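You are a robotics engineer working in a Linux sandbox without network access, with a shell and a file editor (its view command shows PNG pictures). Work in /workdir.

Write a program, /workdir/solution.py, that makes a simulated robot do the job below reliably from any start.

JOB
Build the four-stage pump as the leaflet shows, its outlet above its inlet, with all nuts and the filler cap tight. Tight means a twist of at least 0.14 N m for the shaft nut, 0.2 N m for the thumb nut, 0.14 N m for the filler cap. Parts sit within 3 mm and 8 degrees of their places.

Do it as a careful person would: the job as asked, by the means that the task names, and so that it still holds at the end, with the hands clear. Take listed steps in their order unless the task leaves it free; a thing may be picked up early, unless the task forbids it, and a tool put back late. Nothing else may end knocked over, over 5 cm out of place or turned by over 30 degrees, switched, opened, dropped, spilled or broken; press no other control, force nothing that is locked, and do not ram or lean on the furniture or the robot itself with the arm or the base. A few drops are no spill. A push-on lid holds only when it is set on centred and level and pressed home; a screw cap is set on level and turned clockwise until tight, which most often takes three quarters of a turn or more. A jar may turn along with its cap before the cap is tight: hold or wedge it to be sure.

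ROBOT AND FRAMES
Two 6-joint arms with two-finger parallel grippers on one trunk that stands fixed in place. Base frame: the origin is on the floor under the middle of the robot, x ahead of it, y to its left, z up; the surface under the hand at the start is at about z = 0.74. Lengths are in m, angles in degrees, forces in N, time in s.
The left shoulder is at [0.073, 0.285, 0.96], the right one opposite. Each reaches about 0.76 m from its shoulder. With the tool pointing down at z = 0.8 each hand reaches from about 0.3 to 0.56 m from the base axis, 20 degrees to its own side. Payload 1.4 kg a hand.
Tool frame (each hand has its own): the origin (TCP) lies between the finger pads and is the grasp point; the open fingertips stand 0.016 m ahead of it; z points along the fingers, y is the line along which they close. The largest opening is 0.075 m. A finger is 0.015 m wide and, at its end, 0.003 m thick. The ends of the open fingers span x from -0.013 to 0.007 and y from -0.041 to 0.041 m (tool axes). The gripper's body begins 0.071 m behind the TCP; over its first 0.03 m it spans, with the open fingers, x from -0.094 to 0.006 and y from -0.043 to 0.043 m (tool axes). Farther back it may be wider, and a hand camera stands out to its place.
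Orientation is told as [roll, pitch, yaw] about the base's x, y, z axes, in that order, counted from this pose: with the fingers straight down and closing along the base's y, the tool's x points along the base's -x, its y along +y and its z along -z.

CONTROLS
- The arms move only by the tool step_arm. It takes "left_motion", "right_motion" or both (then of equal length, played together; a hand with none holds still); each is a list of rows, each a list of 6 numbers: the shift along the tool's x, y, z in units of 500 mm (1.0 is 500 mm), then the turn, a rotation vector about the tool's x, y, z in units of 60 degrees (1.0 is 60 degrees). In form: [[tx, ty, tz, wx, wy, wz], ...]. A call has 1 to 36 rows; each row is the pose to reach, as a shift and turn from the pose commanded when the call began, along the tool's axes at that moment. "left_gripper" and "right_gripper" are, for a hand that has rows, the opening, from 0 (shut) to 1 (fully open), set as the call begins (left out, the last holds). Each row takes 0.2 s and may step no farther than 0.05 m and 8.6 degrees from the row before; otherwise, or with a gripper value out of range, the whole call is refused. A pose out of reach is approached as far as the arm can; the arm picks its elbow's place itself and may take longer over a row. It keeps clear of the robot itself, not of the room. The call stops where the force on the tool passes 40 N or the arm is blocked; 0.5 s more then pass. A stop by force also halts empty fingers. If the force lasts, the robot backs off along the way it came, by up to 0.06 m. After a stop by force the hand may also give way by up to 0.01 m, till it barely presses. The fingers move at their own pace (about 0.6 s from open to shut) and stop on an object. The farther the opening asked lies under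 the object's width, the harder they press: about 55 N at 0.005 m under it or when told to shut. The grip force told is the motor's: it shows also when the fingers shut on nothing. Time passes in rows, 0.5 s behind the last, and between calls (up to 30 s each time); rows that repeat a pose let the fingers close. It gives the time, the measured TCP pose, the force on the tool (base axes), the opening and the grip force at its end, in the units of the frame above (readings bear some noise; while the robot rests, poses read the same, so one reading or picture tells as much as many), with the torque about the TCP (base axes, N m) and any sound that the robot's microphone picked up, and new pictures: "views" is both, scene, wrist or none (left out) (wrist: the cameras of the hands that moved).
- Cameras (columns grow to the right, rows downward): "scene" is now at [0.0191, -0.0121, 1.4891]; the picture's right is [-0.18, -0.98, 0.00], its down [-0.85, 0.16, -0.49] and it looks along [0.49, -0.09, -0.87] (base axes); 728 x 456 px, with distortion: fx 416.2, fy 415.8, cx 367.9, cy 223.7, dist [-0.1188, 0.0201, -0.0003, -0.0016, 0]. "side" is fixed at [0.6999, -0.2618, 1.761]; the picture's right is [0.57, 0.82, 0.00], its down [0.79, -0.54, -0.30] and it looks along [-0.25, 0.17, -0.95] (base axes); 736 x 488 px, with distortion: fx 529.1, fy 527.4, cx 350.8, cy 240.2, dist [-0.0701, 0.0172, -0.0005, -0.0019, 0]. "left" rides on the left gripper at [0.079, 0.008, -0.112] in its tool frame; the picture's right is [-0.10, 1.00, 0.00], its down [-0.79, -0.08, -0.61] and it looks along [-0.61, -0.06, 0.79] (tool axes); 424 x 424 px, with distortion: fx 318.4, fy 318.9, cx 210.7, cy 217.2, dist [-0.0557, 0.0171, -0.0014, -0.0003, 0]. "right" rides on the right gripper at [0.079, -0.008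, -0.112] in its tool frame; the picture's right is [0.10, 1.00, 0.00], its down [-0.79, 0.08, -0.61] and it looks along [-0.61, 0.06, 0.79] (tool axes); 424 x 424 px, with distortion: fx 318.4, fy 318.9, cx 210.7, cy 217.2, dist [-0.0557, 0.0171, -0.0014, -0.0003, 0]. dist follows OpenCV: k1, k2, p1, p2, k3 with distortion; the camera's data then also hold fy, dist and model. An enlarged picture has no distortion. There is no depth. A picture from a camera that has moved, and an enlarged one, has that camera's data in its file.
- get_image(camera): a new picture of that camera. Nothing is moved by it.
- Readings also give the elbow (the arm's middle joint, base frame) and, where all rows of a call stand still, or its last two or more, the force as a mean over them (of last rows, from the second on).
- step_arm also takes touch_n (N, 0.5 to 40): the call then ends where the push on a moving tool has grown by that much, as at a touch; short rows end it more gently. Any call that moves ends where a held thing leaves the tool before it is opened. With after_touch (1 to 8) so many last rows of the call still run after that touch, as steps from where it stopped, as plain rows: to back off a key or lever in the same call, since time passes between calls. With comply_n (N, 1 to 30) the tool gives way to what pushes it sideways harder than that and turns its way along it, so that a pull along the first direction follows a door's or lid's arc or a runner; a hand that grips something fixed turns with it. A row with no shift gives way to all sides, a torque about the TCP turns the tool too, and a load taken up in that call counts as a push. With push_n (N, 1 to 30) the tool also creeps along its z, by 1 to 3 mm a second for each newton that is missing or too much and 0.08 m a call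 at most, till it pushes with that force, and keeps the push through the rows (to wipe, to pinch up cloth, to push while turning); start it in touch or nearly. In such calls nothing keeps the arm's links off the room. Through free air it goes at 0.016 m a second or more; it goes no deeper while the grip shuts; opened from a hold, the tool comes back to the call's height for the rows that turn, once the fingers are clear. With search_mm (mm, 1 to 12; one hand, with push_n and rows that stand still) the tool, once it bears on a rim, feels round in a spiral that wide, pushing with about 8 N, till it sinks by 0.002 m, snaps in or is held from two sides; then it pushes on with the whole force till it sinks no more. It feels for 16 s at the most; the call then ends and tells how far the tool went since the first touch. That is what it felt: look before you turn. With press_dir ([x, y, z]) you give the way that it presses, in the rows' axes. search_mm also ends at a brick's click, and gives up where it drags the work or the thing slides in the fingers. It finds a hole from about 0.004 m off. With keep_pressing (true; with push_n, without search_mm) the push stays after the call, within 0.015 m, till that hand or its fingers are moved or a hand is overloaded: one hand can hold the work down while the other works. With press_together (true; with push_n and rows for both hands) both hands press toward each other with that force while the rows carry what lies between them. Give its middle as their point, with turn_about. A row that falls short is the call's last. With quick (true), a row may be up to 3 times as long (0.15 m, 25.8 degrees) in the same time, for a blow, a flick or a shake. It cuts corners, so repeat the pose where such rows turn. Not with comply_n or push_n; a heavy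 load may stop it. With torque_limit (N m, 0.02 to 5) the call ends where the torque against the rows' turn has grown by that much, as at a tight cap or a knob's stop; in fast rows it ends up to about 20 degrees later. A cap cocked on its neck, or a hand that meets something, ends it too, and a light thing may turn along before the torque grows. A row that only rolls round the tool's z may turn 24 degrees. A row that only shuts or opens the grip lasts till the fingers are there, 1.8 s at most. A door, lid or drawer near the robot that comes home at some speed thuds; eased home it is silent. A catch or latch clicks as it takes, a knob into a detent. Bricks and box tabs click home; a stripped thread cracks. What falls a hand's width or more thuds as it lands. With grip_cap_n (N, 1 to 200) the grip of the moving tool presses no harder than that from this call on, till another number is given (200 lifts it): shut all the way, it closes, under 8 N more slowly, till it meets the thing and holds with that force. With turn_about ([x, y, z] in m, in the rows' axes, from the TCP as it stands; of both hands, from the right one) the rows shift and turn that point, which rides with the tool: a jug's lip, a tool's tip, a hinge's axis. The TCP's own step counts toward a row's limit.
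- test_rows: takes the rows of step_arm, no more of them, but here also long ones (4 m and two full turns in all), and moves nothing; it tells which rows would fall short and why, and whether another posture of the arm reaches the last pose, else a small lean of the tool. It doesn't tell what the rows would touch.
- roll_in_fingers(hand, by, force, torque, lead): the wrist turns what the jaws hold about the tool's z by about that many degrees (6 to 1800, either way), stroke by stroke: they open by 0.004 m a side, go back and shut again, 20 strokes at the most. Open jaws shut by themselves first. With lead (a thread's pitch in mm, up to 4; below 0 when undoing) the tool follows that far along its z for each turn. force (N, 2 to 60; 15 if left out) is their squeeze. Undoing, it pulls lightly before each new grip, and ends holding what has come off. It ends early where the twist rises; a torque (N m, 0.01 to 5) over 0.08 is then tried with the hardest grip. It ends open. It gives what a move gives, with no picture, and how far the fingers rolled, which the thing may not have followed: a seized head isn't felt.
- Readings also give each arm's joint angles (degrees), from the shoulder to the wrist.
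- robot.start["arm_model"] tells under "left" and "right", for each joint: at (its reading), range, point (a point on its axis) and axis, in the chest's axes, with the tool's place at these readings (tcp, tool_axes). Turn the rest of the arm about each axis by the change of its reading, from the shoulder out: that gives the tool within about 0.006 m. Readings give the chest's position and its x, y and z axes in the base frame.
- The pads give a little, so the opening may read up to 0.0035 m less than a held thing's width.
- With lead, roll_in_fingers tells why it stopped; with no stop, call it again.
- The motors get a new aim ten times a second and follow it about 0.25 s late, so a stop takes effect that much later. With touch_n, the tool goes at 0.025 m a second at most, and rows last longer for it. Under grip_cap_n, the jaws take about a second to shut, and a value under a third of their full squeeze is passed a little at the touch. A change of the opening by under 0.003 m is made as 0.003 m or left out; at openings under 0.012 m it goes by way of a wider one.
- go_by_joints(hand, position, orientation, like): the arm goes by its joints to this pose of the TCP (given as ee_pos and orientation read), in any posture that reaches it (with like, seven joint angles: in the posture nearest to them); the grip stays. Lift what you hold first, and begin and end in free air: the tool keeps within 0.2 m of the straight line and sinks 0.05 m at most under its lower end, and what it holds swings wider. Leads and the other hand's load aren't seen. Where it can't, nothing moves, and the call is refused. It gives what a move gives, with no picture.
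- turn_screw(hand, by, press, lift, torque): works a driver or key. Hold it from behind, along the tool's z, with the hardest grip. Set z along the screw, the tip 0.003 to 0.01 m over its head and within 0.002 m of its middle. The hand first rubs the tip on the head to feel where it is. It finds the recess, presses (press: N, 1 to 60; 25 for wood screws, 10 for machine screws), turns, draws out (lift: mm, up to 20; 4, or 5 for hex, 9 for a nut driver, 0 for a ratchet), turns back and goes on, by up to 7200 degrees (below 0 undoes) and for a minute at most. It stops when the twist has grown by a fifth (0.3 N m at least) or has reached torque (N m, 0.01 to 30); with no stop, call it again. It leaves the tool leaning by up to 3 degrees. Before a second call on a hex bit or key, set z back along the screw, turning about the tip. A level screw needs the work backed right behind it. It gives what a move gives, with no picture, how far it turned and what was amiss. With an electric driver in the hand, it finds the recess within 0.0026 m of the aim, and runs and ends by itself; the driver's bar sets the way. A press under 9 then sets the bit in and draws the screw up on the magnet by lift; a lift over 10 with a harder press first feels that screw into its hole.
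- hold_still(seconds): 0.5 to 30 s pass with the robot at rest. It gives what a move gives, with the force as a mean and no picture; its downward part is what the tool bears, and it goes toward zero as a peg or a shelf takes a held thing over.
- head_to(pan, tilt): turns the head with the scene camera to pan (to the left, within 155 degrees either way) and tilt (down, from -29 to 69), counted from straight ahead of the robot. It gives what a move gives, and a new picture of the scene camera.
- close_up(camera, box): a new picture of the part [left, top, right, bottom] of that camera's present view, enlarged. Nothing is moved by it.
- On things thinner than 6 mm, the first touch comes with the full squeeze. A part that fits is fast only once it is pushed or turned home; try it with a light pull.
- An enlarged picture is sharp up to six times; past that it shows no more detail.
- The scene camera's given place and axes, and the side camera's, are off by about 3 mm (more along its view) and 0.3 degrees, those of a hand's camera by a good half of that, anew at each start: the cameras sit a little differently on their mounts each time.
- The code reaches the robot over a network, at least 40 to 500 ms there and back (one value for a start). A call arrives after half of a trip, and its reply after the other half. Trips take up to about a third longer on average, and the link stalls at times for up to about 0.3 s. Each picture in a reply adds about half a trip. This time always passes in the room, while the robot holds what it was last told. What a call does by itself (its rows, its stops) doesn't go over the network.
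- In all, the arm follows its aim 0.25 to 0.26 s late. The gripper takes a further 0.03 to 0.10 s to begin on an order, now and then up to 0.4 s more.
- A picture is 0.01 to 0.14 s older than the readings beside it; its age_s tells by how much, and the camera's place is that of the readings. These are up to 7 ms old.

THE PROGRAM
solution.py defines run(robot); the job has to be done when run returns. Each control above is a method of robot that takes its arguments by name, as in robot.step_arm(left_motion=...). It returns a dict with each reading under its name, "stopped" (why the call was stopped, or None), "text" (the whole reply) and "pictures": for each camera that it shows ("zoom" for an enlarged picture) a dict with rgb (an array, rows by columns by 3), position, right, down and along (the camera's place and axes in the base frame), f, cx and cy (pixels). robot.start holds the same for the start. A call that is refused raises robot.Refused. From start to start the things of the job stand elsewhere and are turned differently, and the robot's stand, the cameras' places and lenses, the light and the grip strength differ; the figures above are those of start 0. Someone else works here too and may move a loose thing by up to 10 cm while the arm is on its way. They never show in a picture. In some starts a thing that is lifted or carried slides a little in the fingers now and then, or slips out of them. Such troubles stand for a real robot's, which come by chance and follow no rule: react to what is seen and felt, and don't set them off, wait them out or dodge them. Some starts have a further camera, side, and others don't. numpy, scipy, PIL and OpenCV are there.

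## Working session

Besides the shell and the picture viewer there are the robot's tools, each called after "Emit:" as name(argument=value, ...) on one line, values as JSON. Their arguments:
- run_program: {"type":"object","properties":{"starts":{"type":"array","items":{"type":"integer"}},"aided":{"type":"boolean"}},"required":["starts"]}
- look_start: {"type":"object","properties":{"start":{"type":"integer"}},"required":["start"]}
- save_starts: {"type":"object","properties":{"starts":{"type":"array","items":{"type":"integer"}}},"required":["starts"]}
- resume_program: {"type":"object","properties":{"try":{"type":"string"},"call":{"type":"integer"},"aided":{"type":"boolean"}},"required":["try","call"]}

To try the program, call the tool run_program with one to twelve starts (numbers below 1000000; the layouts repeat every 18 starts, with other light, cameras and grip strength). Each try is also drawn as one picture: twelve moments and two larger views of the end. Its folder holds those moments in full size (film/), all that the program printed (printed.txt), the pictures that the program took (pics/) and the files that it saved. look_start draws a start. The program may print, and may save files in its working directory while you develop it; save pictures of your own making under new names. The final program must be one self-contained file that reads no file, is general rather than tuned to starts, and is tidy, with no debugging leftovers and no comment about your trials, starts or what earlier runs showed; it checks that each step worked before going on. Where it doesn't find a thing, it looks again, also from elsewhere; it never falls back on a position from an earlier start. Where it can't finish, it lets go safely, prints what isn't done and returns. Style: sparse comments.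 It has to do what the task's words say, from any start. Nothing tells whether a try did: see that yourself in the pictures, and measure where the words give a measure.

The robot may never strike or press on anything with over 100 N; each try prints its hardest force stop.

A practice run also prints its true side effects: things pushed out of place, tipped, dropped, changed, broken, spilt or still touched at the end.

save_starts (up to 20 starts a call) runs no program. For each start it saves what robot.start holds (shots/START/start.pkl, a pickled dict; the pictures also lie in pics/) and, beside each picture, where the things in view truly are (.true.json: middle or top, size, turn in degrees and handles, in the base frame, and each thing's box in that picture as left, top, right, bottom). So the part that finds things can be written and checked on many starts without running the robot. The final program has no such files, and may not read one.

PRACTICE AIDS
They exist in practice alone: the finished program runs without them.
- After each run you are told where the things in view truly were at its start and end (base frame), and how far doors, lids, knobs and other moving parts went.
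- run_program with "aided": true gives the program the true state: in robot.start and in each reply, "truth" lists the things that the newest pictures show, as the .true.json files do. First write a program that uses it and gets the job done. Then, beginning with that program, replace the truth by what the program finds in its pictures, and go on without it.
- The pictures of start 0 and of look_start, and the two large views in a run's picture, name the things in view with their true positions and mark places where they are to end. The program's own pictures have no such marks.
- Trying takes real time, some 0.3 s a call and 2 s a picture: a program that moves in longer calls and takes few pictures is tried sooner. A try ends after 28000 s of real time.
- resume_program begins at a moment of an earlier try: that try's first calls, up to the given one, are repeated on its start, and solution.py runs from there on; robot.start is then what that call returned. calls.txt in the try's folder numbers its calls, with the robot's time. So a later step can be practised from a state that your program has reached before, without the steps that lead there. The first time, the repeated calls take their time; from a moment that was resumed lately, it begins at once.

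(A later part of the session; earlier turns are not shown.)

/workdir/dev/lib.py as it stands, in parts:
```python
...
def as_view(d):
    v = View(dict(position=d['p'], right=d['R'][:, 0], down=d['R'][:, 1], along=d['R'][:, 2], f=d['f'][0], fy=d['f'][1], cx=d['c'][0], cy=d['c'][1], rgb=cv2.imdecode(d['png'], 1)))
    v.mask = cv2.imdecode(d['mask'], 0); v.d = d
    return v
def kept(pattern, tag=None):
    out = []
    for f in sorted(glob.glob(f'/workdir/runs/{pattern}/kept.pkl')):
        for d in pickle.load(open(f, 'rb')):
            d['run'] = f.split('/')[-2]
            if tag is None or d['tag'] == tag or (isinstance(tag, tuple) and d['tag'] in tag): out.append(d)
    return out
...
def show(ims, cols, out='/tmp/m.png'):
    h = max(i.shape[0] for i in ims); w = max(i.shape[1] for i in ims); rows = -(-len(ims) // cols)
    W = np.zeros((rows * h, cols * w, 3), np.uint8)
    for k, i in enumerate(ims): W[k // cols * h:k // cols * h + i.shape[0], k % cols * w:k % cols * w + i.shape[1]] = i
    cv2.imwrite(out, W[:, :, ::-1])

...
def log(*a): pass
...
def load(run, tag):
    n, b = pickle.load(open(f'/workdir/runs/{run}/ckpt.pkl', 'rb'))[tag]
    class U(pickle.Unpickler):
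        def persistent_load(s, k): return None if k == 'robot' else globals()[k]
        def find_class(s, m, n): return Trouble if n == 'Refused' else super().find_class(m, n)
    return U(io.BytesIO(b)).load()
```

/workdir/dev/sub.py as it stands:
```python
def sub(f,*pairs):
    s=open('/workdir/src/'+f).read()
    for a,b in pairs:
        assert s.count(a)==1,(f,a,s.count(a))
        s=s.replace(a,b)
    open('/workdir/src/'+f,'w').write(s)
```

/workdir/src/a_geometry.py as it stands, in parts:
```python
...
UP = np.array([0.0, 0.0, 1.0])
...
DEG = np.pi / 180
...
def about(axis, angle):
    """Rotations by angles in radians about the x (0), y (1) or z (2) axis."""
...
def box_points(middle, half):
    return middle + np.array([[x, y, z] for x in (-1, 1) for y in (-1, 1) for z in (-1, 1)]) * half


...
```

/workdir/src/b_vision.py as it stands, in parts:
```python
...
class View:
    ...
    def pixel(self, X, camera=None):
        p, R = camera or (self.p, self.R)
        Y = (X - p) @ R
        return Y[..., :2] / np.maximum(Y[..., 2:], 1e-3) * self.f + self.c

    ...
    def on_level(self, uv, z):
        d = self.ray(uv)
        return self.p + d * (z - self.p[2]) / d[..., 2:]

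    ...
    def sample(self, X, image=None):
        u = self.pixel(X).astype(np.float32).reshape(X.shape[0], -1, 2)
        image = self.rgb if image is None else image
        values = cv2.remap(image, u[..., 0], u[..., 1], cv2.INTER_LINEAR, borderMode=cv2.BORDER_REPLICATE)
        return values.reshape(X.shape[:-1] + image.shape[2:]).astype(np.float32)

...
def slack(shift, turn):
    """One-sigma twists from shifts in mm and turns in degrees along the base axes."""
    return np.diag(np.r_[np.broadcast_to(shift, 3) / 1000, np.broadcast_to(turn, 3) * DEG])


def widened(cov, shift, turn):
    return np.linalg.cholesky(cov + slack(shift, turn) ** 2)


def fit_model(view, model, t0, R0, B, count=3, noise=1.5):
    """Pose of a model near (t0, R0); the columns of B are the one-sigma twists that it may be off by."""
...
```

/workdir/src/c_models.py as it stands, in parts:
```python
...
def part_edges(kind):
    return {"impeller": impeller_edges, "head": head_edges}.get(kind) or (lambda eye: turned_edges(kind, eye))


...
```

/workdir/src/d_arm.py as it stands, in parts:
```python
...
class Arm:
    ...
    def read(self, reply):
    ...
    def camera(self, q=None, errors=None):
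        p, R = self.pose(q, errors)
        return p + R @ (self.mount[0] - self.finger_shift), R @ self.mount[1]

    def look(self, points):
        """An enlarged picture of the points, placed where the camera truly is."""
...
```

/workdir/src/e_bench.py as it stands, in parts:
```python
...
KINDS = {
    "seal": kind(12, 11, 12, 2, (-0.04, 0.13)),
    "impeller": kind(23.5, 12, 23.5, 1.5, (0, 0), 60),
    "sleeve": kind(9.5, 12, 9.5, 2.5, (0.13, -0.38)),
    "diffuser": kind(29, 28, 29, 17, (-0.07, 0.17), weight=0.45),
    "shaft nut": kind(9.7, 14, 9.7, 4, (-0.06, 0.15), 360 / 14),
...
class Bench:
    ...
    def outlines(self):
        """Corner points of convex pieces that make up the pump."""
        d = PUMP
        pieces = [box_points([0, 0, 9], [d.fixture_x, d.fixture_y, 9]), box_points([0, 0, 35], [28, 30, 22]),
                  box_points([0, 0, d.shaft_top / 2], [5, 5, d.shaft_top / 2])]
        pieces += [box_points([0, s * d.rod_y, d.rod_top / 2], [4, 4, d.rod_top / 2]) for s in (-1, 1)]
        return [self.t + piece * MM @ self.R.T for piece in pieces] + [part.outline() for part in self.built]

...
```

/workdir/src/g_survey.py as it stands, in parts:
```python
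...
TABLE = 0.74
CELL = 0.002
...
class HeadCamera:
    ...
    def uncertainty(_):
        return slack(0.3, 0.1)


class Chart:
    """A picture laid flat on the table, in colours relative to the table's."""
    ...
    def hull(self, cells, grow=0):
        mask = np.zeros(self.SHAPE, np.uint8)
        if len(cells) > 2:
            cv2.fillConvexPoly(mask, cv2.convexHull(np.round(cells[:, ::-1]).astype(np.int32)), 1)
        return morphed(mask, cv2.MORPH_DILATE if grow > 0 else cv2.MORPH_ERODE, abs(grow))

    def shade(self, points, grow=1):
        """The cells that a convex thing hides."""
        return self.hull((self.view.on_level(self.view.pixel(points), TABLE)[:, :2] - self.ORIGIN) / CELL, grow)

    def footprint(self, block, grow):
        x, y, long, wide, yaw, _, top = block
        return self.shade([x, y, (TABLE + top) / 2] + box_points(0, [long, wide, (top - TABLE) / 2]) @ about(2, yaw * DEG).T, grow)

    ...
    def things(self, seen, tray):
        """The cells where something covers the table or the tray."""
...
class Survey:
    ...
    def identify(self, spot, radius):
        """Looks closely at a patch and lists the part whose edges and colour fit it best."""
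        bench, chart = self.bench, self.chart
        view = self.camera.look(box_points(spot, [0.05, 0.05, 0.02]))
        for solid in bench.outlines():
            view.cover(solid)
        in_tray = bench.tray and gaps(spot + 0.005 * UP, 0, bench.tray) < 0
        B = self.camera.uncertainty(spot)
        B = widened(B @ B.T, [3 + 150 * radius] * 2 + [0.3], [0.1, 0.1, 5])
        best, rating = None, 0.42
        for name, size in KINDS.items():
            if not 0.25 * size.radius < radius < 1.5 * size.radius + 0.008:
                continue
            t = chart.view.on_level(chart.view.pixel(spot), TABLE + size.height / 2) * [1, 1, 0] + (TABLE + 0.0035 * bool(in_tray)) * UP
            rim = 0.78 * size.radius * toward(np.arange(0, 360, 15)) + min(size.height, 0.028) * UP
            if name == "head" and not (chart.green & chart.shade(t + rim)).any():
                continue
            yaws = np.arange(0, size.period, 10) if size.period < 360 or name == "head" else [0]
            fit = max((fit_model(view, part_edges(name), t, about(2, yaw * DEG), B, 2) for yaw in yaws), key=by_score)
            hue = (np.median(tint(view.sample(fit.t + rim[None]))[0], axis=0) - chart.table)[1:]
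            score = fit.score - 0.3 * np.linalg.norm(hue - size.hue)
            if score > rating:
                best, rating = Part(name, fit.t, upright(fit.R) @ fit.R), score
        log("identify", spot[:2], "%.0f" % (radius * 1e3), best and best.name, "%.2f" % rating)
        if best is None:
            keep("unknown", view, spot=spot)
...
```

```bash
cd /workdir; cat src/b_vision.py; python3 dev/sum.py '033*' 900
```

```text
# ---------------------------------------------------------------- pictures and edge models

LIGHT, GREEN, RED, WARM, ANY = range(5)


class View:
    """An undistorted picture with its camera's pose."""

    def __init__(self, picture):
        self.p = np.array(picture["position"], float)
        self.R = Rotation.from_matrix(np.c_[picture["right"], picture["down"], picture["along"]]).as_matrix()
        self.f = np.array([picture["f"], picture.get("fy", picture["f"])])
        self.c = np.array([picture["cx"], picture["cy"]])
        self.dist = np.array(picture.get("dist", np.zeros(5)), float)
        self.K = np.array([[self.f[0], 0, self.c[0]], [0, self.f[1], self.c[1]], [0, 0, 1]])
        self.rgb = np.ascontiguousarray(picture["rgb"])
        if self.dist.any():
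            self.rgb = cv2.undistort(self.rgb, self.K, self.dist)
        self.size = np.array(self.rgb.shape[1::-1])
        r, g, b = cv2.split(cv2.GaussianBlur(self.rgb.astype(np.float32), (0, 0), 0.8) / 100)
        self.channels = np.dstack([(r + g + b) / 3, g - r, r - g, (r + g) / 2 - b])
        self.mask = np.zeros(self.rgb.shape[:2], np.uint8)

    def pixel(self, X, camera=None):
        p, R = camera or (self.p, self.R)
        Y = (X - p) @ R
        return Y[..., :2] / np.maximum(Y[..., 2:], 1e-3) * self.f + self.c

    def ray(self, uv):
        n = (np.asarray(uv, float) - self.c) / self.f
        return np.concatenate([n, np.ones(n.shape[:-1] + (1,))], -1) @ self.R.T

    def on_level(self, uv, z):
        d = self.ray(uv)
        return self.p + d * (z - self.p[2]) / d[..., 2:]

    def seen_from(self, t, R):
        """The camera's pose in the frame of a thing at (t, R)."""
        return (self.p - t) @ R, R.T @ self.R

    def sample(self, X, image=None):
        u = self.pixel(X).astype(np.float32).reshape(X.shape[0], -1, 2)
        image = self.rgb if image is None else image
        values = cv2.remap(image, u[..., 0], u[..., 1], cv2.INTER_LINEAR, borderMode=cv2.BORDER_REPLICATE)
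        return values.reshape(X.shape[:-1] + image.shape[2:]).astype(np.float32)

    def shows(self, X, camera=None, border=3):
        u = self.pixel(X, camera)
        k = np.clip(u, 0, self.size - 1).astype(int)
        return (u > border).all(-1) & (u < self.size - 1 - border).all(-1) & (self.mask[k[..., 1], k[..., 0]] == 0)

    def cover(self, X, grow=2):
        """Masks the convex outline of these points."""
        outline = cv2.convexHull(np.clip(self.pixel(X), -5000, 5000).astype(np.int32))
        cv2.fillConvexPoly(self.mask, outline, 1)
        cv2.polylines(self.mask, [outline], True, 1, 2 * grow + 1)

    def box_round(self, X, camera=None):
        """The part of this camera's raw picture that holds the points."""
        p, R = camera or (self.p, self.R)
        u = cv2.projectPoints((X - p) @ R, np.zeros(3), np.zeros(3), self.K, self.dist)[0][:, 0]
        half = self.size / 2 * np.clip((np.ptp(u, axis=0) / self.size).max(), 1 / 6, 0.97)
        middle = np.clip((u.min(0) + u.max(0)) / 2, half, self.size - half)
        return [float(v) for v in np.r_[middle - half, middle + half]]


# An edge model has one row a point: place, tangent, outward direction, channel, sign of the step outward.
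def edge_points(X, tangent, outward, channel, sign):
    n = len(X)
    return np.c_[X, np.broadcast_to(tangent, (n, 3)), np.broadcast_to(outward, (n, 3)),
                 np.full(n, channel), np.full(n, sign)]


def line(a, b, outward, channel=ANY, sign=0, n=12):
    a, b = np.array(a, float), np.array(b, float)
    return edge_points(a + (np.arange(n)[:, None] + 0.5) / n * (b - a), unit(b - a), outward, channel, sign)


def ring(centre, radius, channel=ANY, sign=0, n=36, middle=0.0, half=180.0, axes=EYE):
    a = (middle - half + 2 * half * (np.arange(n) + 0.5) / n) * DEG
    outward = np.outer(np.cos(a), axes[0]) + np.outer(np.sin(a), axes[1])
    tangent = np.outer(-np.sin(a), axes[0]) + np.outer(np.cos(a), axes[1])
    return edge_points(centre + radius * outward, tangent, outward, channel, sign)


def flanks(centre, radius, low, high, eye, channel=ANY, sign=0, n=10):
    """The two outlines of an upright cylinder."""
    foot = np.array([centre[0], centre[1], 0])
    spread = np.arccos(min(radius / np.hypot(*(eye - foot)[:2]), 1)) / DEG
    sides = [toward(bearing(eye - foot) + s * spread) for s in (-1, 1)]
    return np.vstack([line(foot + radius * o + low * UP, foot + radius * o + high * UP, o, channel, sign, n)
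                      for o in sides])


def unhidden(E, eye, cylinders=(), boxes=(), slack=0.0004):
    X = E[:, :3]
    d = eye - X
    d = np.where(np.abs(d) < 1e-9, 1e-9, d)
    hidden = np.zeros(len(X), bool)
    for x, y, radius, low, high in cylinders:
        o = X[:, :2] - [x, y]
        a, b = (d[:, :2] ** 2).sum(1), (o * d[:, :2]).sum(1)
        disc = b * b - a * ((o * o).sum(1) - (radius - slack) ** 2)
        root = np.sqrt(np.maximum(disc, 0))
        u, v = (low + slack - X[:, 2]) / d[:, 2], (high - slack - X[:, 2]) / d[:, 2]
        enter = np.maximum((-b - root) / a, np.minimum(u, v)).clip(min=0)
        hidden |= (disc > 0) & (enter < np.minimum((-b + root) / a, np.maximum(u, v)).clip(max=1))
    for low, high in boxes:
        u, v = (np.add(low, slack) - X) / d, (np.subtract(high, slack) - X) / d
        hidden |= np.minimum(u, v).max(1).clip(min=0) < np.maximum(u, v).min(1).clip(max=1)
    return E[~hidden]


def edge_pixels(view, E, camera):
    u = view.pixel(E[:, :3], camera)
    tangent = unit(view.pixel(E[:, :3] + 1e-4 * E[:, 3:6], camera) - u + 1e-9)
    normal = tangent[:, ::-1] * [1, -1]
    outward = view.pixel(E[:, :3] + 1e-4 * E[:, 6:9], camera) - u
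    return u, normal * np.where((outward * normal).sum(1) < 0, -1, 1)[:, None], tangent


def find_steps(view, E, u, normal, tangent, span):
    """Offsets and strengths of the steps in colour across each edge point."""
    k = np.arange(-span - 1, span + 2)
    profile = 0
    for side in (-1.5, 0, 1.5):
        xy = (u[:, None] + side * tangent[:, None] + k[None, :, None] * normal[:, None]).astype(np.float32)
        profile = profile + cv2.remap(view.channels, xy[..., 0], xy[..., 1], cv2.INTER_LINEAR,
                                      borderMode=cv2.BORDER_REPLICATE) / 3
    G = (profile[:, 2:] - profile[:, :-2]) / 2
    channel = E[:, 9].astype(int)
    signed = np.take_along_axis(G, np.minimum(channel, WARM)[:, None, None], 2)[..., 0] * E[:, 10:11]
    either = np.sqrt(G[..., LIGHT] ** 2 + G[..., GREEN] ** 2 + 2 * G[..., WARM] ** 2)
    S = np.where((channel == ANY)[:, None], either, signed.clip(min=0))
    S = S / (profile[..., LIGHT].mean(1, keepdims=True) + 0.15)
    before, here, after = S[:, :-2], S[:, 1:-1], S[:, 2:]
    peak = (here > before) & (here >= after) & (here > 0.012) & (here > 0.3 * here.max(1, keepdims=True))
    offset = np.arange(1 - span, span) + 0.5 * (before - after) / np.where(peak, before - 2 * here + after, -1)
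    return np.where(peak, offset, 1e3), here


def likely_shifts(view, E, camera, reach, count):
    """Shifts in the picture that lay the model's edges on those seen."""
    k = max(1, int(np.ceil(reach / 22)))
    w, h = view.size // k
    small = cv2.resize(view.channels[:h * k, :w * k], (w, h), interpolation=cv2.INTER_AREA)
    small = cv2.GaussianBlur(small, (0, 0), 1.0)
    free = cv2.resize(view.mask, (w, h), interpolation=cv2.INTER_NEAREST)[..., None] == 0
    m = int(np.ceil(reach / k))
    gy, gx = (np.pad(g * free / (small[..., :1] + 0.15), ((m + 1, m + 2), (m + 1, m + 2), (0, 0)))
              for g in np.gradient(small, axis=(0, 1)))
    u, normal, _ = edge_pixels(view, E, camera)
    votes = np.zeros((2 * m + 1, 2 * m + 1), np.float32)
    for (x, y), n, e in zip(np.round((u + 0.5) / k + 0.5).astype(int), normal.astype(np.float32), E):
        dx, dy = gx[y:y + 2 * m + 1, x:x + 2 * m + 1], gy[y:y + 2 * m + 1, x:x + 2 * m + 1]
        across, along = dx * n[0] + dy * n[1], dx * n[1] - dy * n[0]
        if e[9] == ANY:
            weights = np.float32([1, 1, 0, 2])
            vote = 0.6 * (np.sqrt(across ** 2 @ weights) - np.sqrt(along ** 2 @ weights))
        else:
            vote = across[..., int(e[9])] * e[10] - 0.7 * np.abs(along[..., int(e[9])])
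        vote = vote.clip(min=0)
        votes += vote / (vote + 0.03)
    shifts = []
    for _ in range(count):
        y, x = np.unravel_index(votes.argmax(), votes.shape)
        shifts.append(np.array([x - m, y - m], float) * k)
        votes[max(0, y - 3):y + 4, max(0, x - 3):x + 4] = 0
    return shifts, k


def pixel_motion(view, X, t, R):
    """Motion in the picture of a thing's points for each of its six twists."""
    W = X @ R.T
    Y = (W + t - view.p) @ view.R
    D = view.R.T[None, :2] - (Y[:, :2] / Y[:, 2:])[:, :, None] * view.R.T[None, 2:]
    D = D * view.f[None, :, None] / Y[:, 2, None, None]
    return np.concatenate([D, np.cross(W[:, None], D)], 2)


class Fit:
    """A model laid on a picture: its pose, how sure that is, and how well the edges agree."""

    def __init__(self, t, R, score=-1.0, cov=None):
        self.t, self.R, self.score, self.cov = t, R, score, cov


def by_score(fit):
    return fit.score


def twisted(t, R, twist):
    return t + twist[:3], rotation(twist[3:]) @ R


def slack(shift, turn):
    """One-sigma twists from shifts in mm and turns in degrees along the base axes."""
    return np.diag(np.r_[np.broadcast_to(shift, 3) / 1000, np.broadcast_to(turn, 3) * DEG])


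def widened(cov, shift, turn):
    return np.linalg.cholesky(cov + slack(shift, turn) ** 2)


def fit_model(view, model, t0, R0, B, count=3, noise=1.5):
    """Pose of a model near (t0, R0); the columns of B are the one-sigma twists that it may be off by."""
    def visible(t, R):
        camera = view.seen_from(t, R)
        E = model(camera[0])
        return E[view.shows(E[:, :3], camera)], camera

    best = Fit(t0, R0)
    first, camera = visible(t0, R0)
    if len(first) < 8:
        return best
    motion = pixel_motion(view, first[:, :3], t0, R0) @ B
    common = motion.mean(0)
    shifts, grain = likely_shifts(view, first, camera, np.clip(3 * np.linalg.norm(common, 2), 6, 130), count)
    wide = np.clip(2 * np.sqrt(((motion - common) ** 2).sum((1, 2)).mean()), 2 * grain + 3, 22)
    for shift in shifts:
        x = common.T @ np.linalg.solve(common @ common.T + np.eye(2), shift)
        for span in (wide, wide * 0.6 + 1, wide * 0.3 + 2, 4, 3):
            t, R = twisted(t0, R0, B @ x)
            E, camera = visible(t, R)
            if len(E) < 8:
                break
            u, normal, tangent = edge_pixels(view, E, camera)
            offsets, strengths = find_steps(view, E, u, normal, tangent, int(span) + 2)
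            A = np.einsum("ni,nij->nj", normal, pixel_motion(view, E[:, :3], t, R)) @ B
            relative = strengths / (strengths.max(1, keepdims=True) + 1e-6)
            rows, start = np.arange(len(E)), x
            for scale in np.geomspace(span * 0.6, max(span * 0.25, 0.8), 4):
                misses = offsets - (A @ (x - start))[:, None]
                pick = np.argmax(relative / (1 + (misses / scale) ** 2), 1)
                miss, clear = misses[rows, pick], strengths[rows, pick] / (strengths[rows, pick] + 0.02)
                weight = clear / (1 + (miss / scale) ** 2) ** 2 / max(noise, scale) ** 2
                H = (A * weight[:, None]).T @ A + np.eye(len(x))
                x = x + np.linalg.solve(H, A.T @ (weight * miss) - x)
        else:
            score = (np.exp(-0.5 * miss ** 2) * clear).sum() / max(len(E), len(first)) - 0.002 * x @ x
            if score > best.score:
                best = Fit(*twisted(t0, R0, B @ x), score, B @ np.linalg.inv(H) @ B.T)
    return best


def search_model(view, model, t0, R0, B, enough=0.5, tries=12):
    """Fits anew from spread guesses of distance and turn until the fit is good."""
    guesses = np.random.default_rng(0).normal(size=(tries, B.shape[1]))
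    best = fit_model(view, model, t0, R0, B)
    for guess in guesses:
        if best.score > enough:
            break
        t, R = twisted(t0, R0, B @ guess)
        back = rotation(np.cross(unit(t - view.p), unit(t0 - view.p)))
        fit = fit_model(view, model, view.p + back @ (t - view.p), back @ R, B, count=2)
        best = max(best, fit, key=by_score)
    return best
033_start198 1@135:lined4.8; 3@233:lined1.6; 9@481:held 0.59 2.6mm 3deg; 12@711:held 0.70 2.5mm 1deg; 12@733:lined1.6; 14@818:miss2.7
033_start199 1@111:sight 0.02; 1@111:TROUBLE the impeller is not where it was; 3@264:wig+; 6@397:wig; 12@786:lined4.0; 13@845:lined3.2; 14@900:lined2.4; 15@944:wig
033_start201 1@131:lined2.4; 3@192:held 0.63 2.2mm 2deg; 4@235:set; 6@344:held 0.59 2.4mm 2deg; 7@407:lined3.4; 10@508:set; 11@594:wig+++++; 11@642:TROUBLE the shaft nut does not go onto its post; 11@647:set; 12@786:spare-3.2; 12@788:spare-1.5; 12@802:miss3.5; 12@803:spare-7.4; 13@848:set
033_start205 2@175:spare-1.8; 3@215:wig+; 3@218:spare-1.2; 4@225:spare-5.4; 4@233:spare-7.3; 4@252:wig++; 6@319:held 0.65 2.5mm 3deg; 8@416:miss3.6; 9@472:lined3.6; 13@704:body; 13@704:TROUBLE the arm was stopped: None; 13@717:body; 13@717:TROUBLE the arm was stopped: None; 13@731:body; 13@731:TROUBLE the arm was stopped: None; 13@743:body; 13@743:TROUBLE the arm was stopped: None; 13@768:miss3.1; 13@796:wig+; 15@860:body; 15@860:TROUBLE the arm was stopped: None; 16@912:stopped in row 5 (left hand): the held thing left the tool; the comman; 16@912:TROUBLE the thumb nut slipped out of the fingers
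033_start206 3@222:held 0.60 2.3mm 3deg; 3@232:lined1.8; 3@244:wig+; 4@272:set; 4@294:held 0.54 2.9mm 1deg; 5@343:held 0.46 0.3mm 1deg; 6@373:held 0.59 2.7mm 3deg; 7@428:held 0.49 0.4mm 1deg; 7@436:held 0.48 0.2mm 0deg; 7@440:held 0.49 0.0mm 0deg; 10@560:set; 10@585:held 0.48 2.5mm 1deg; 12@907:wig+; 13@955:lined2.0; 14@1014:wig+++; 14@1060:lined2.6; 14@1063:wig+; 14@1066:TROUBLE the collar does not go onto its post; 14@1071:set; 14@1122:lined3.4; 14@1125:wig+++++; 14@1166:TROUBLE the collar does not go onto its post; 14@1171:set; 14@1224:wig+++++; 14@1267:TROUBLE the collar does not go onto its post; 14@1272:set; 14@1325:lined3.4; 14@1330:wig+++++; 14@1371:TROUBLE the collar does not go onto its post; 14@1376:set; 14@1432:wig+++++++; 15@1495:stopped in row 1 (left hand): the force on the tool passed its limit a; 15@1496:None stops so far: 1, the hardest at 40 N; 15@1499:held 0.47 9.1mm 5deg; 15@1499
033_start207 1@99:sight 0.31; 1@99:TROUBLE the impeller is not where it was; 1@144:lined2.0; 3@209:held 0.59 3.0mm 2deg; 3@228:wig++; 4@256:held 0.54 3.7mm 0deg; 4@259:set; 4@280:held 0.44 1.8mm 2deg; 6@344:held 0.54 2.2mm 3deg; 6@365:wig+; 7@393:set; 10@547:set; 12@765:held 0.58 2.8mm 3deg; 12@781:lined2.2; 12@789:wig; 13@809:held 0.48 3.2mm 7deg; 14@870:lined2.8; 15@911:wig+
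033_start209 0@80:wig; 3@204:wig+; 6@309:held 0.59 2.5mm 3deg; 10@480:lined1.8; 14@758:lined3.7; 16@830:wig++; 18@1107:miss3.0
033_start211 3@203:wig++; 6@317:held 0.57 3.0mm 3deg; 7@341:sight 0.54; 12@645:wig+; 18@1095:wig+
033_start212 1@98:held 0.47 2.0mm 1deg; 3@193:wig+; 7@338:lined1.7; 10@432:miss2.9; 11@489:lined1.6; 11@492:wig; 12@738:miss2.7; 13@810:lined2.4; 13@814:wig+; 14@856:wig; 16@942:wig
033_start213 3@217:held 0.59 3.4mm 3deg; 3@240:wig+++; 6@363:held 0.60 2.5mm 3deg; 6@386:wig+; 11@603:lined1.7; 12@753:TROUBLE the diffuser is nowhere to be seen; 12@823:TROUBLE the diffuser is nowhere to be seen; 12@895:TROUBLE the diffuser is nowhere to be seen; 12@970:TROUBLE the diffuser is nowhere to be seen; 12@1048:TROUBLE the diffuser is nowhere to be seen; 12@1129:TROUBLE the diffuser is nowhere to be seen; 12@1209:TROUBLE the diffuser is nowhere to be seen; 12@1289:TROUBLE the diffuser is nowhere to be seen
033_start214 1@117:set; 3@255:wig+; 4@285:set; 4@307:held 0.47 0.5mm 3deg; 7@458:set; 9@595:wig+; 9@608:TROUBLE the diffuser is not on its post; 9@636:spare-1.1; 9@669:wig+; 9@746:TROUBLE the diffuser does not go all the way dow; 9@839:TROUBLE the diffuser does not go all the way dow; 9@931:TROUBLE the diffuser does not go all the way dow; 9@1021:TROUBLE the diffuser does not go all the way dow; 9@1110:TROUBLE the diffuser does not go all the way dow; 9@1203:TROUBLE the diffuser does not go all the way dow; 9@1294:TROUBLE the diffuser does not go all the way dow
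033_start215 1@111:set; 2@172:lined1.7; 3@219:wig++; 4@252:set; 5@334:lined3.3; 8@438:held 0.47 1.6mm 2deg; 8@446:held 0.47 0.3mm 1deg; 8@451:held 0.49 0.1mm 0deg; 9@479:miss4.1; 11@591:wig+++++; 11@646:TROUBLE the shaft nut does not go onto its post; 11@647:TROUBLE there is no room to set the shaft nut do; 11@648:TROUBLE there is no room to set the shaft nut do; 11@649:TROUBLE there is no room to set the shaft nut do; 11@650:TROUBLE there is no room to set the shaft nut do; 11@651:TROUBLE there is no room to set the shaft nut do; 11@652:TROUBLE there is no room to set the shaft nut do; 11@653:TROUBLE there is no room to set the shaft nut do
```

```bash
cd /workdir; ls runs/033_start213 | head -20; ls runs/033_start213/pics | sed -n 1,5p; grep -n "identify\|TROUBLE\|CHECKPOINT" runs/033_start213/log.txt | sed -n '/CHECKPOINT 12 /,/t12.1/p' | head -60; sed -n 695,760p runs/033_start213/calls.txt | cut -c1-140
```

```text
calls.txt
ckpt.pkl
film
film.png
kept.pkl
live.txt
log.txt
moves.pkl
pics
printed.txt
raw.pkl
solution.py
000_left.json
000_left.png
000_right.json
000_right.png
000_scene.json
505: 699  1074 CHECKPOINT 12 699
507: 702  1078 identify [ 0.6  -0.02] 14 None 0.42
508: 703  1078 identify [0.65 0.02] 10 None 0.42
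509: 704  1078 identify [ 0.63 -0.02] 9 None 0.42
510: 705  1078 identify [ 0.26 -0.32] 8 None 0.42
511: 706  1078 identify [ 0.26 -0.3 ] 8 None 0.42
512: 708  1078 identify [0.5  0.14] 7 None 0.42
513: 710  1078 identify [0.5  0.14] 8 None 0.42
514: 713  1078 identify [ 0.61 -0.02] 16 None 0.42
515: 714  1078 identify [0.65 0.02] 8 None 0.42
516: 715  1078 identify [ 0.63 -0.02] 8 None 0.42
517: 717  1078 identify [0.88 0.56] 7 None 0.42
519: 721  1090 identify [ 0.75 -0.3 ] 25 None 0.42
520: 722  1090 identify [ 0.77 -0.34] 22 None 0.42
521: 723  1090 identify [ 0.79 -0.39] 20 None 0.42
522: 724  1090 identify [ 0.81 -0.42] 16 None 0.42
523: 725  1090 identify [ 0.83 -0.45] 13 None 0.42
524: 726  1090 identify [ 0.85 -0.48] 9 None 0.42
527: 730  1101 identify [0.88 0.26] 56 None 0.42
528: 731  1101 identify [0.79 0.21] 37 None 0.42
529: 732  1101 identify [0.74 0.19] 12 None 0.42
530: 733  1101 identify [0.85 0.19] 11 None 0.42
531: 734  1101 identify [0.81 0.26] 8 None 0.42
538: 744  1123 identify [ 0.88 -0.36] 50 None 0.42
539: 745  1123 identify [ 0.8  -0.31] 36 None 0.42
540: 746  1123 identify [ 0.75 -0.29] 16 None 0.42
541: 747  1123 identify [ 0.81 -0.36] 8 None 0.42
542: 748  1123 identify [ 0.85 -0.3 ] 8 None 0.42
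545: 752  1133 identify [0.88 0.18] 13 None 0.42
547: 753  1137 TROUBLE the diffuser is nowhere to be seen
548: 753  1137 CHECKPOINT t12.0 753
549: 757  1139 identify [ 0.6  -0.02] 14 None 0.42
550: 758  1139 identify [ 0.63 -0.02] 10 None 0.42
551: 759  1139 identify [0.65 0.02] 10 None 0.42
552: 760  1139 identify [ 0.26 -0.32] 8 None 0.42
553: 761  1139 identify [ 0.26 -0.3 ] 8 None 0.42
565: 774  1154 identify [0.88 0.58] 14 None 0.42
566: 775  1154 identify [ 0.6  -0.02] 14 None 0.42
567: 776  1154 identify [ 0.26 -0.28] 10 None 0.42
568: 777  1154 identify [0.65 0.02] 10 None 0.42
569: 778  1154 identify [ 0.63 -0.02] 9 None 0.42
570: 780  1154 identify [0.5  0.14] 7 None 0.42
571: 782  1154 identify [0.5  0.14] 8 None 0.42
572: 785  1154 identify [ 0.61 -0.02] 16 None 0.42
573: 786  1154 identify [0.65 0.02] 8 None 0.42
574: 787  1154 identify [ 0.63 -0.02] 8 None 0.42
575: 789  1154 identify [0.88 0.58] 13 None 0.42
577: 793  1166 identify [ 0.88 -0.31] 35 None 0.42
578: 794  1166 identify [ 0.83 -0.29] 11 None 0.42
581: 798  1175 identify [0.88 0.24] 68 None 0.42
582: 799  1175 identify [0.78 0.2 ] 32 None 0.42
583: 800  1175 identify [0.73 0.19] 12 None 0.42
584: 801  1175 identify [0.82 0.18] 10 None 0.42
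585: 802  1175 identify [0.8  0.25] 9 None 0.42
586: 803  1175 identify [0.88 0.32] 7 None 0.42
591: 810  1191 identify [0.88 0.18] 12 None 0.42
594: 814  1198 identify [ 0.88 -0.36] 53 None 0.42
595: 815  1198 identify [ 0.79 -0.31] 40 None 0.42
596: 816  1198 identify [ 0.73 -0.29] 19 None 0.42
597: 817  1198 identify [ 0.81 -0.37] 10 None 0.42
695 1069.1 s step_arm
696 1073.2 s step_arm
697 1074.0 s go_by_joints
698 1074.2 s close_up
699 1074.5 s close_up
700 1078.0 s step_arm
701 1078.2 s close_up
702 1078.4 s close_up
703 1079.0 s close_up
704 1079.7 s close_up
705 1080.2 s close_up
706 1080.9 s close_up
707 1081.5 s close_up
708 1081.8 s close_up
709 1082.3 s close_up
710 1082.6 s close_up
711 1083.2 s close_up
712 1083.5 s close_up
713 1083.7 s close_up
714 1084.3 s close_up
715 1084.9 s close_up
716 1085.5 s close_up
717 1085.8 s close_up
718 1086.4 s close_up
719 1090.2 s step_arm
720 1090.3 s close_up
721 1090.5 s close_up
722 1091.0 s close_up
723 1091.6 s close_up
724 1092.2 s close_up
725 1092.8 s close_up
726 1093.3 s close_up
727 1097.0 s step_arm
728 1101.3 s step_arm
729 1101.4 s close_up
730 1101.6 s close_up
731 1101.8 s close_up
732 1102.2 s close_up
733 1102.8 s close_up
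734 1103.4 s close_up
735 1107.5 s step_arm
736 1110.3 s step_arm
737 1110.5 s close_up
738 1113.2 s step_arm
739 1116.5 s step_arm
740 1116.6 s close_up
741 1119.6 s step_arm
742 1122.8 s step_arm
743 1123.0 s close_up
744 1123.2 s close_up
745 1123.4 s close_up
746 1123.8 s close_up
747 1124.4 s close_up
748 1125.0 s close_up
749 1129.4 s step_arm
750 1133.1 s step_arm
751 1133.2 s close_up
752 1133.5 s close_up
753 1137.2 s step_arm
754 1138.0 s step_arm
755 1139.0 s step_arm
756 1139.2 s close_up
757 1139.4 s close_up
758 1140.0 s close_up
759 1140.6 s close_up
760 1141.2 s close_up
```

```bash
cd /workdir; cat > /tmp/s1.py <<'E'
exec(open('/workdir/dev/lib.py').read())
run='033_start213'
job=load(run,'t12.0'); bench=job.bench
print(bench.t, bench.walls, bench.tray)
raw=pickle.load(open(f'/workdir/runs/{run}/raw.pkl','rb'))
import os
fs=sorted(glob.glob(f'/workdir/runs/{run}/pics/*_zoom.json'),key=lambda f:int(os.path.basename(f).split('_')[0]))
zs=[r for r in raw if r[1]=='close_up']
print(len(fs),len(zs))
m={r[0]:f for r,f in zip(zs,fs)}
pickle.dump(m,open('/tmp/m213.pkl','wb'))
print(m[720],m[729],m[701]); print(open(m[720]).read()[:600])
E
python3 /tmp/s1.py
```

```text
[0.4873 0.0508 0.74  ] [[np.float64(0.8395839869399601), np.float64(-0.05199999999999996), 0.15, np.float64(0.217), np.float64(-2.141799529179242), 0, 1.04]] [[0.3545011878013611, -0.2107779085636139, np.float64(0.14575068652629852), np.float64(0.06875799596309662), 82.14668273925781, 0, 0.752]]
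699 699
/workdir/runs/033_start213/pics/777_zoom.json /workdir/runs/033_start213/pics/786_zoom.json /workdir/runs/033_start213/pics/758_zoom.json
{"position": [0.4241, 0.2149, 0.9676], "right": [0.6042, 0.7936, 0.0713], "down": [0.2762, -0.2925, 0.9155], "along": [0.7474, -0.5335, -0.396], "f": 316.2, "cx": 217.0, "cy": 223.2, "age_s": 0.03}
```

```bash
cd /workdir; cat > /tmp/s2.py <<'E'
exec(open('/workdir/dev/lib.py').read())
run='033_start213'
job=load(run,'t12.0'); bench=job.bench
m=pickle.load(open('/tmp/m213.pkl','rb'))
raw=pickle.load(open(f'/workdir/runs/{run}/raw.pkl','rb'))
def picture(call):
    d=json.load(open(m[call])); d['rgb']=cv2.imread(m[call].replace('.json','.png'))[:,:,::-1]; return d
class R:
    def __init__(s,c): s.c=c
    def close_up(s,**k): return dict(pictures=dict(zoom=picture(s.c)))
ims=[]
for call,arm in ((720,job.arms[0]),(729,job.arms[1])):
    r=[x for x in raw if x[0]<call and x[1]=='step_arm'][-1][2]
    arm.read(r); arm.robot=R(call)
    v=arm.look(box_points(bench.t,[.1,.1,0]))
    chart=Chart(v)
    seen=chart.valid&bench.tabletop
    a=seen.copy()
    for block in bench.walls: seen&=~chart.footprint(block,2)
    b=seen.copy()
    for solid in bench.outlines(): seen&=~chart.shade(solid,2)
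    cov=chart.things(seen,bench.tray)
    flat=v.sample(chart.points).astype(np.uint8)*chart.valid[...,None]
    o=flat.copy(); o[~seen]//=3; o[cov,0]=255
    ims+=[v.rgb,flat.astype(np.uint8),o.astype(np.uint8)]
    print(chart.table,a.sum(),b.sum(),seen.sum(),chart.plain.sum())
show(ims,3)
E
python3 /tmp/s2.py
```

```text
[ 5.2204  0.0569 -0.1676] 55659 17087 8987 24583
[ 5.0106  0.0238 -0.1289] 51219 25881 15329 20649
```

View /tmp/m.png

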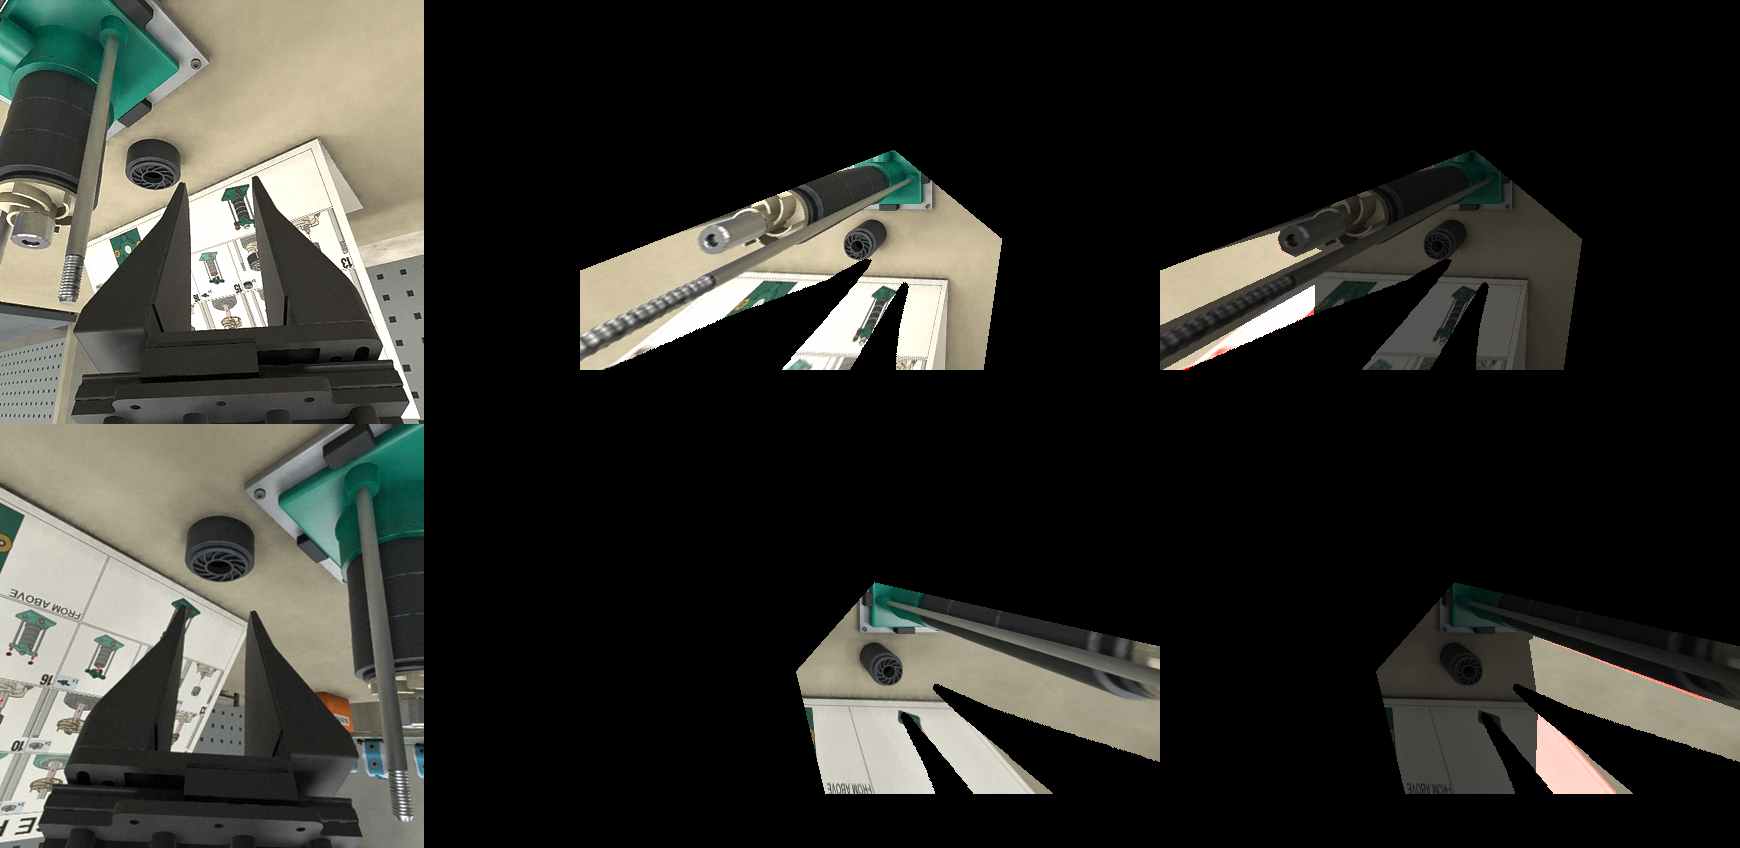

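```bash
cd /workdir; cp -r src bak/src_033; cat > /tmp/e.py <<'E'
exec(open('/workdir/dev/sub.py').read())
sub('g_survey.py',
('''        return self.hull((self.view.on_level(self.view.pixel(points), TABLE)[:, :2] - self.ORIGIN) / CELL, grow)
''','''        rays = points - self.view.p
        hits = self.view.p[:2] + rays[:, :2] * (TABLE - self.view.p[2]) / rays[:, 2:].clip(max=-0.02)
        return self.hull((hits - self.ORIGIN) / CELL, grow)
'''),
('''        B = self.camera.uncertainty(spot)
        B = widened(B @ B.T, [3 + 150 * radius] * 2 + [0.3], [0.1, 0.1, 5])
''','''        doubt = self.camera.uncertainty(spot)
'''),
('''            yaws = np.arange(0, size.period, 10) if''','''            B = widened(doubt @ doubt.T, [3 + 150 * radius + 500 * max(size.radius - radius, 0)] * 2 + [0.3], [0.1, 0.1, 5])
            yaws = np.arange(0, size.period, 10) if'''))
E
python3 /tmp/e.py; python3 /tmp/s2.py
cat > /tmp/s3.py <<'E'
exec(open('/workdir/dev/lib.py').read())
import re
for run in sorted(glob.glob('/workdir/runs/033*')):
    run=run.split('/')[-1]
    L={int(l.split()[0]):l for l in open(f'/workdir/runs/{run}/log.txt') if ' identify ' in l}
    seen=set()
    for d in kept(run,'unknown'):
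        key=tuple(np.round(d['spot'][:2],2))
        if key in seen or d['p'][2]<1.3: continue
        seen.add(key)
        radius=float(L[d['call']].split()[-3])*1e-3
        v=as_view(d); spot=d['spot']; res=[]
        for name,size in KINDS.items():
            if name=='head' or not 0.25*size.radius<radius<1.5*size.radius+.008: continue
            t=v.on_level(v.pixel(spot),TABLE+size.height/2)*[1,1,0]+TABLE*UP
            B=slack([3 + 150 * radius + 500 * max(size.radius - radius, 0)] * 2 + [0.3], [0.1, 0.1, 5])
            yaws = np.arange(0, size.period, 10) if size.period < 360 else [0]
            fit=max((fit_model(v, part_edges(name), t, about(2, yaw * DEG), B, 2) for yaw in yaws), key=by_score)
            res.append((round(fit.score,2),name,np.round(fit.t[:2],3).tolist()))
        if res and max(res)[0]>.33: print(run,d['call'],key,radius,max(res))
E
time python3 /tmp/s3.py
```

```text
[ 5.2204  0.0569 -0.1676] 55659 37296 20748 24583
[ 5.0106  0.0238 -0.1289] 51219 35480 20474 20649
033_start199 14 (np.float64(0.78), np.float64(-0.23)) 0.018000000000000002 (np.float64(0.42), 'collar', [0.761, -0.211])
033_start199 19 (np.float64(0.83), np.float64(-0.24)) 0.015 (np.float64(0.42), 'collar', [0.844, -0.234])
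033_start199 20 (np.float64(0.86), np.float64(-0.25)) 0.014 (np.float64(0.44), 'collar', [0.846, -0.234])
033_start199 23 (np.float64(0.75), np.float64(-0.22)) 0.013000000000000001 (np.float64(0.44), 'collar', [0.761, -0.211])
033_start199 102 (np.float64(0.79), np.float64(-0.23)) 0.019 (np.float64(0.4), 'collar', [0.761, -0.211])
033_start199 107 (np.float64(0.87), np.float64(-0.25)) 0.014 (np.float64(0.42), 'collar', [0.846, -0.234])
033_start199 124 (np.float64(0.75), np.float64(-0.23)) 0.007 (np.float64(0.44), 'collar', [0.761, -0.211])
033_start199 496 (np.float64(0.76), np.float64(-0.21)) 0.008 (np.float64(0.48), 'collar', [0.761, -0.211])
033_start199 957 (np.float64(0.82), np.float64(-0.24)) 0.015 (np.float64(0.42), 'collar', [0.844, -0.234])
033_start201 56 (np.float64(0.34), np.float64(0.31)) 0.007 (np.float64(0.4), 'thumb nut', [0.356, 0.336])
033_start205 56 (np.float64(0.24), np.float64(0.5)) 0.016 (np.float64(0.61), 'diffuser', [0.276, 0.467])
033_start205 57 (np.float64(0.23), np.float64(0.45)) 0.013000000000000001 (np.float64(0.58), 'diffuser', [0.276, 0.467])
033_start205 103 (np.float64(0.24), np.float64(0.48)) 0.007 (np.float64(0.34), 'thumb nut', [0.259, 0.467])
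033_start205 144 (np.float64(0.24), np.float64(0.49)) 0.013000000000000001 (np.float64(0.63), 'diffuser', [0.276, 0.467])
033_start205 224 (np.float64(0.23), np.float64(0.46)) 0.013000000000000001 (np.float64(0.6), 'diffuser', [0.276, 0.467])
033_start205 266 (np.float64(0.25), np.float64(0.5)) 0.008 (np.float64(0.6), 'diffuser', [0.276, 0.467])
033_start205 269 (np.float64(0.24), np.float64(0.45)) 0.007 (np.float64(0.34), 'thumb nut', [0.263, 0.472])
033_start205 401 (np.float64(0.25), np.float64(0.51)) 0.007 (np.float64(0.42), 'thumb nut', [0.266, 0.482])
033_start205 486 (np.float64(0.23), np.float64(0.49)) 0.015 (np.float64(0.61), 'diffuser', [0.276, 0.467])
033_start206 15 (np.float64(0.88), np.float64(-0.17)) 0.022 (np.float64(0.37), 'thumb nut', [0.877, -0.164])
033_start206 359 (np.float64(0.88), np.float64(-0.16)) 0.022 (np.float64(0.36), 'thumb nut', [0.877, -0.164])
033_start211 26 (np.float64(0.71), np.float64(0.21)) 0.007 (np.float64(0.35), 'thumb nut', [0.73, 0.232])
033_start211 56 (np.float64(0.71), np.float64(0.22)) 0.008 (np.float64(0.37), 'thumb nut', [0.73, 0.232])
033_start213 14 (np.float64(0.61), np.float64(0.03)) 0.018000000000000002 (np.float64(0.64), 'diffuser', [0.606, 0.006])
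033_start213 18 (np.float64(0.6), np.float64(-0.02)) 0.014 (np.float64(0.55), 'diffuser', [0.606, 0.006])
033_start213 26 (np.float64(0.64), np.float64(0.02)) 0.011 (np.float64(0.54), 'diffuser', [0.606, 0.006])
033_start213 28 (np.float64(0.63), np.float64(-0.02)) 0.009000000000000001 (np.float64(0.55), 'diffuser', [0.606, 0.006])
033_start213 200 (np.float64(0.65), np.float64(0.02)) 0.01 (np.float64(0.51), 'diffuser', [0.606, 0.006])
033_start213 202 (np.float64(0.58), np.float64(0.02)) 0.008 (np.float64(0.64), 'diffuser', [0.606, 0.006])
033_start213 302 (np.float64(0.61), np.float64(-0.02)) 0.014 (np.float64(0.56), 'diffuser', [0.606, 0.006])
033_start213 531 (np.float64(0.42), np.float64(0.19)) 0.007 (np.float64(0.38), 'thumb nut', [0.433, 0.212])
033_start213 571 (np.float64(0.64), np.float64(-0.02)) 0.008 (np.float64(0.52), 'diffuser', [0.606, 0.006])
033_start213 977 (np.float64(0.41), np.float64(0.19)) 0.007 (np.float64(0.37), 'thumb nut', [0.433, 0.212])
033_start214 751 (np.float64(0.64), np.float64(0.18)) 0.014 (np.float64(0.35), 'collar', [0.628, 0.177])
033_start214 752 (np.float64(0.61), np.float64(0.21)) 0.014 (np.float64(0.37), 'thumb nut', [0.594, 0.205])
033_start214 753 (np.float64(0.61), np.float64(0.16)) 0.011 (np.float64(0.39), 'thumb nut', [0.607, 0.162])
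033_start214 758 (np.float64(0.64), np.float64(0.21)) 0.008 (np.float64(0.37), 'shaft nut', [0.621, 0.197])
033_start214 936 (np.float64(0.62), np.float64(0.16)) 0.014 (np.float64(0.38), 'thumb nut', [0.607, 0.161])
033_start214 938 (np.float64(0.64), np.float64(0.19)) 0.013000000000000001 (np.float64(0.37), 'thumb nut', [0.619, 0.176])
033_start214 1122 (np.float64(0.63), np.float64(0.21)) 0.008 (np.float64(0.37), 'shaft nut', [0.62, 0.197])
real	0m52.638s
user	0m52.422s
sys	0m0.388s
```

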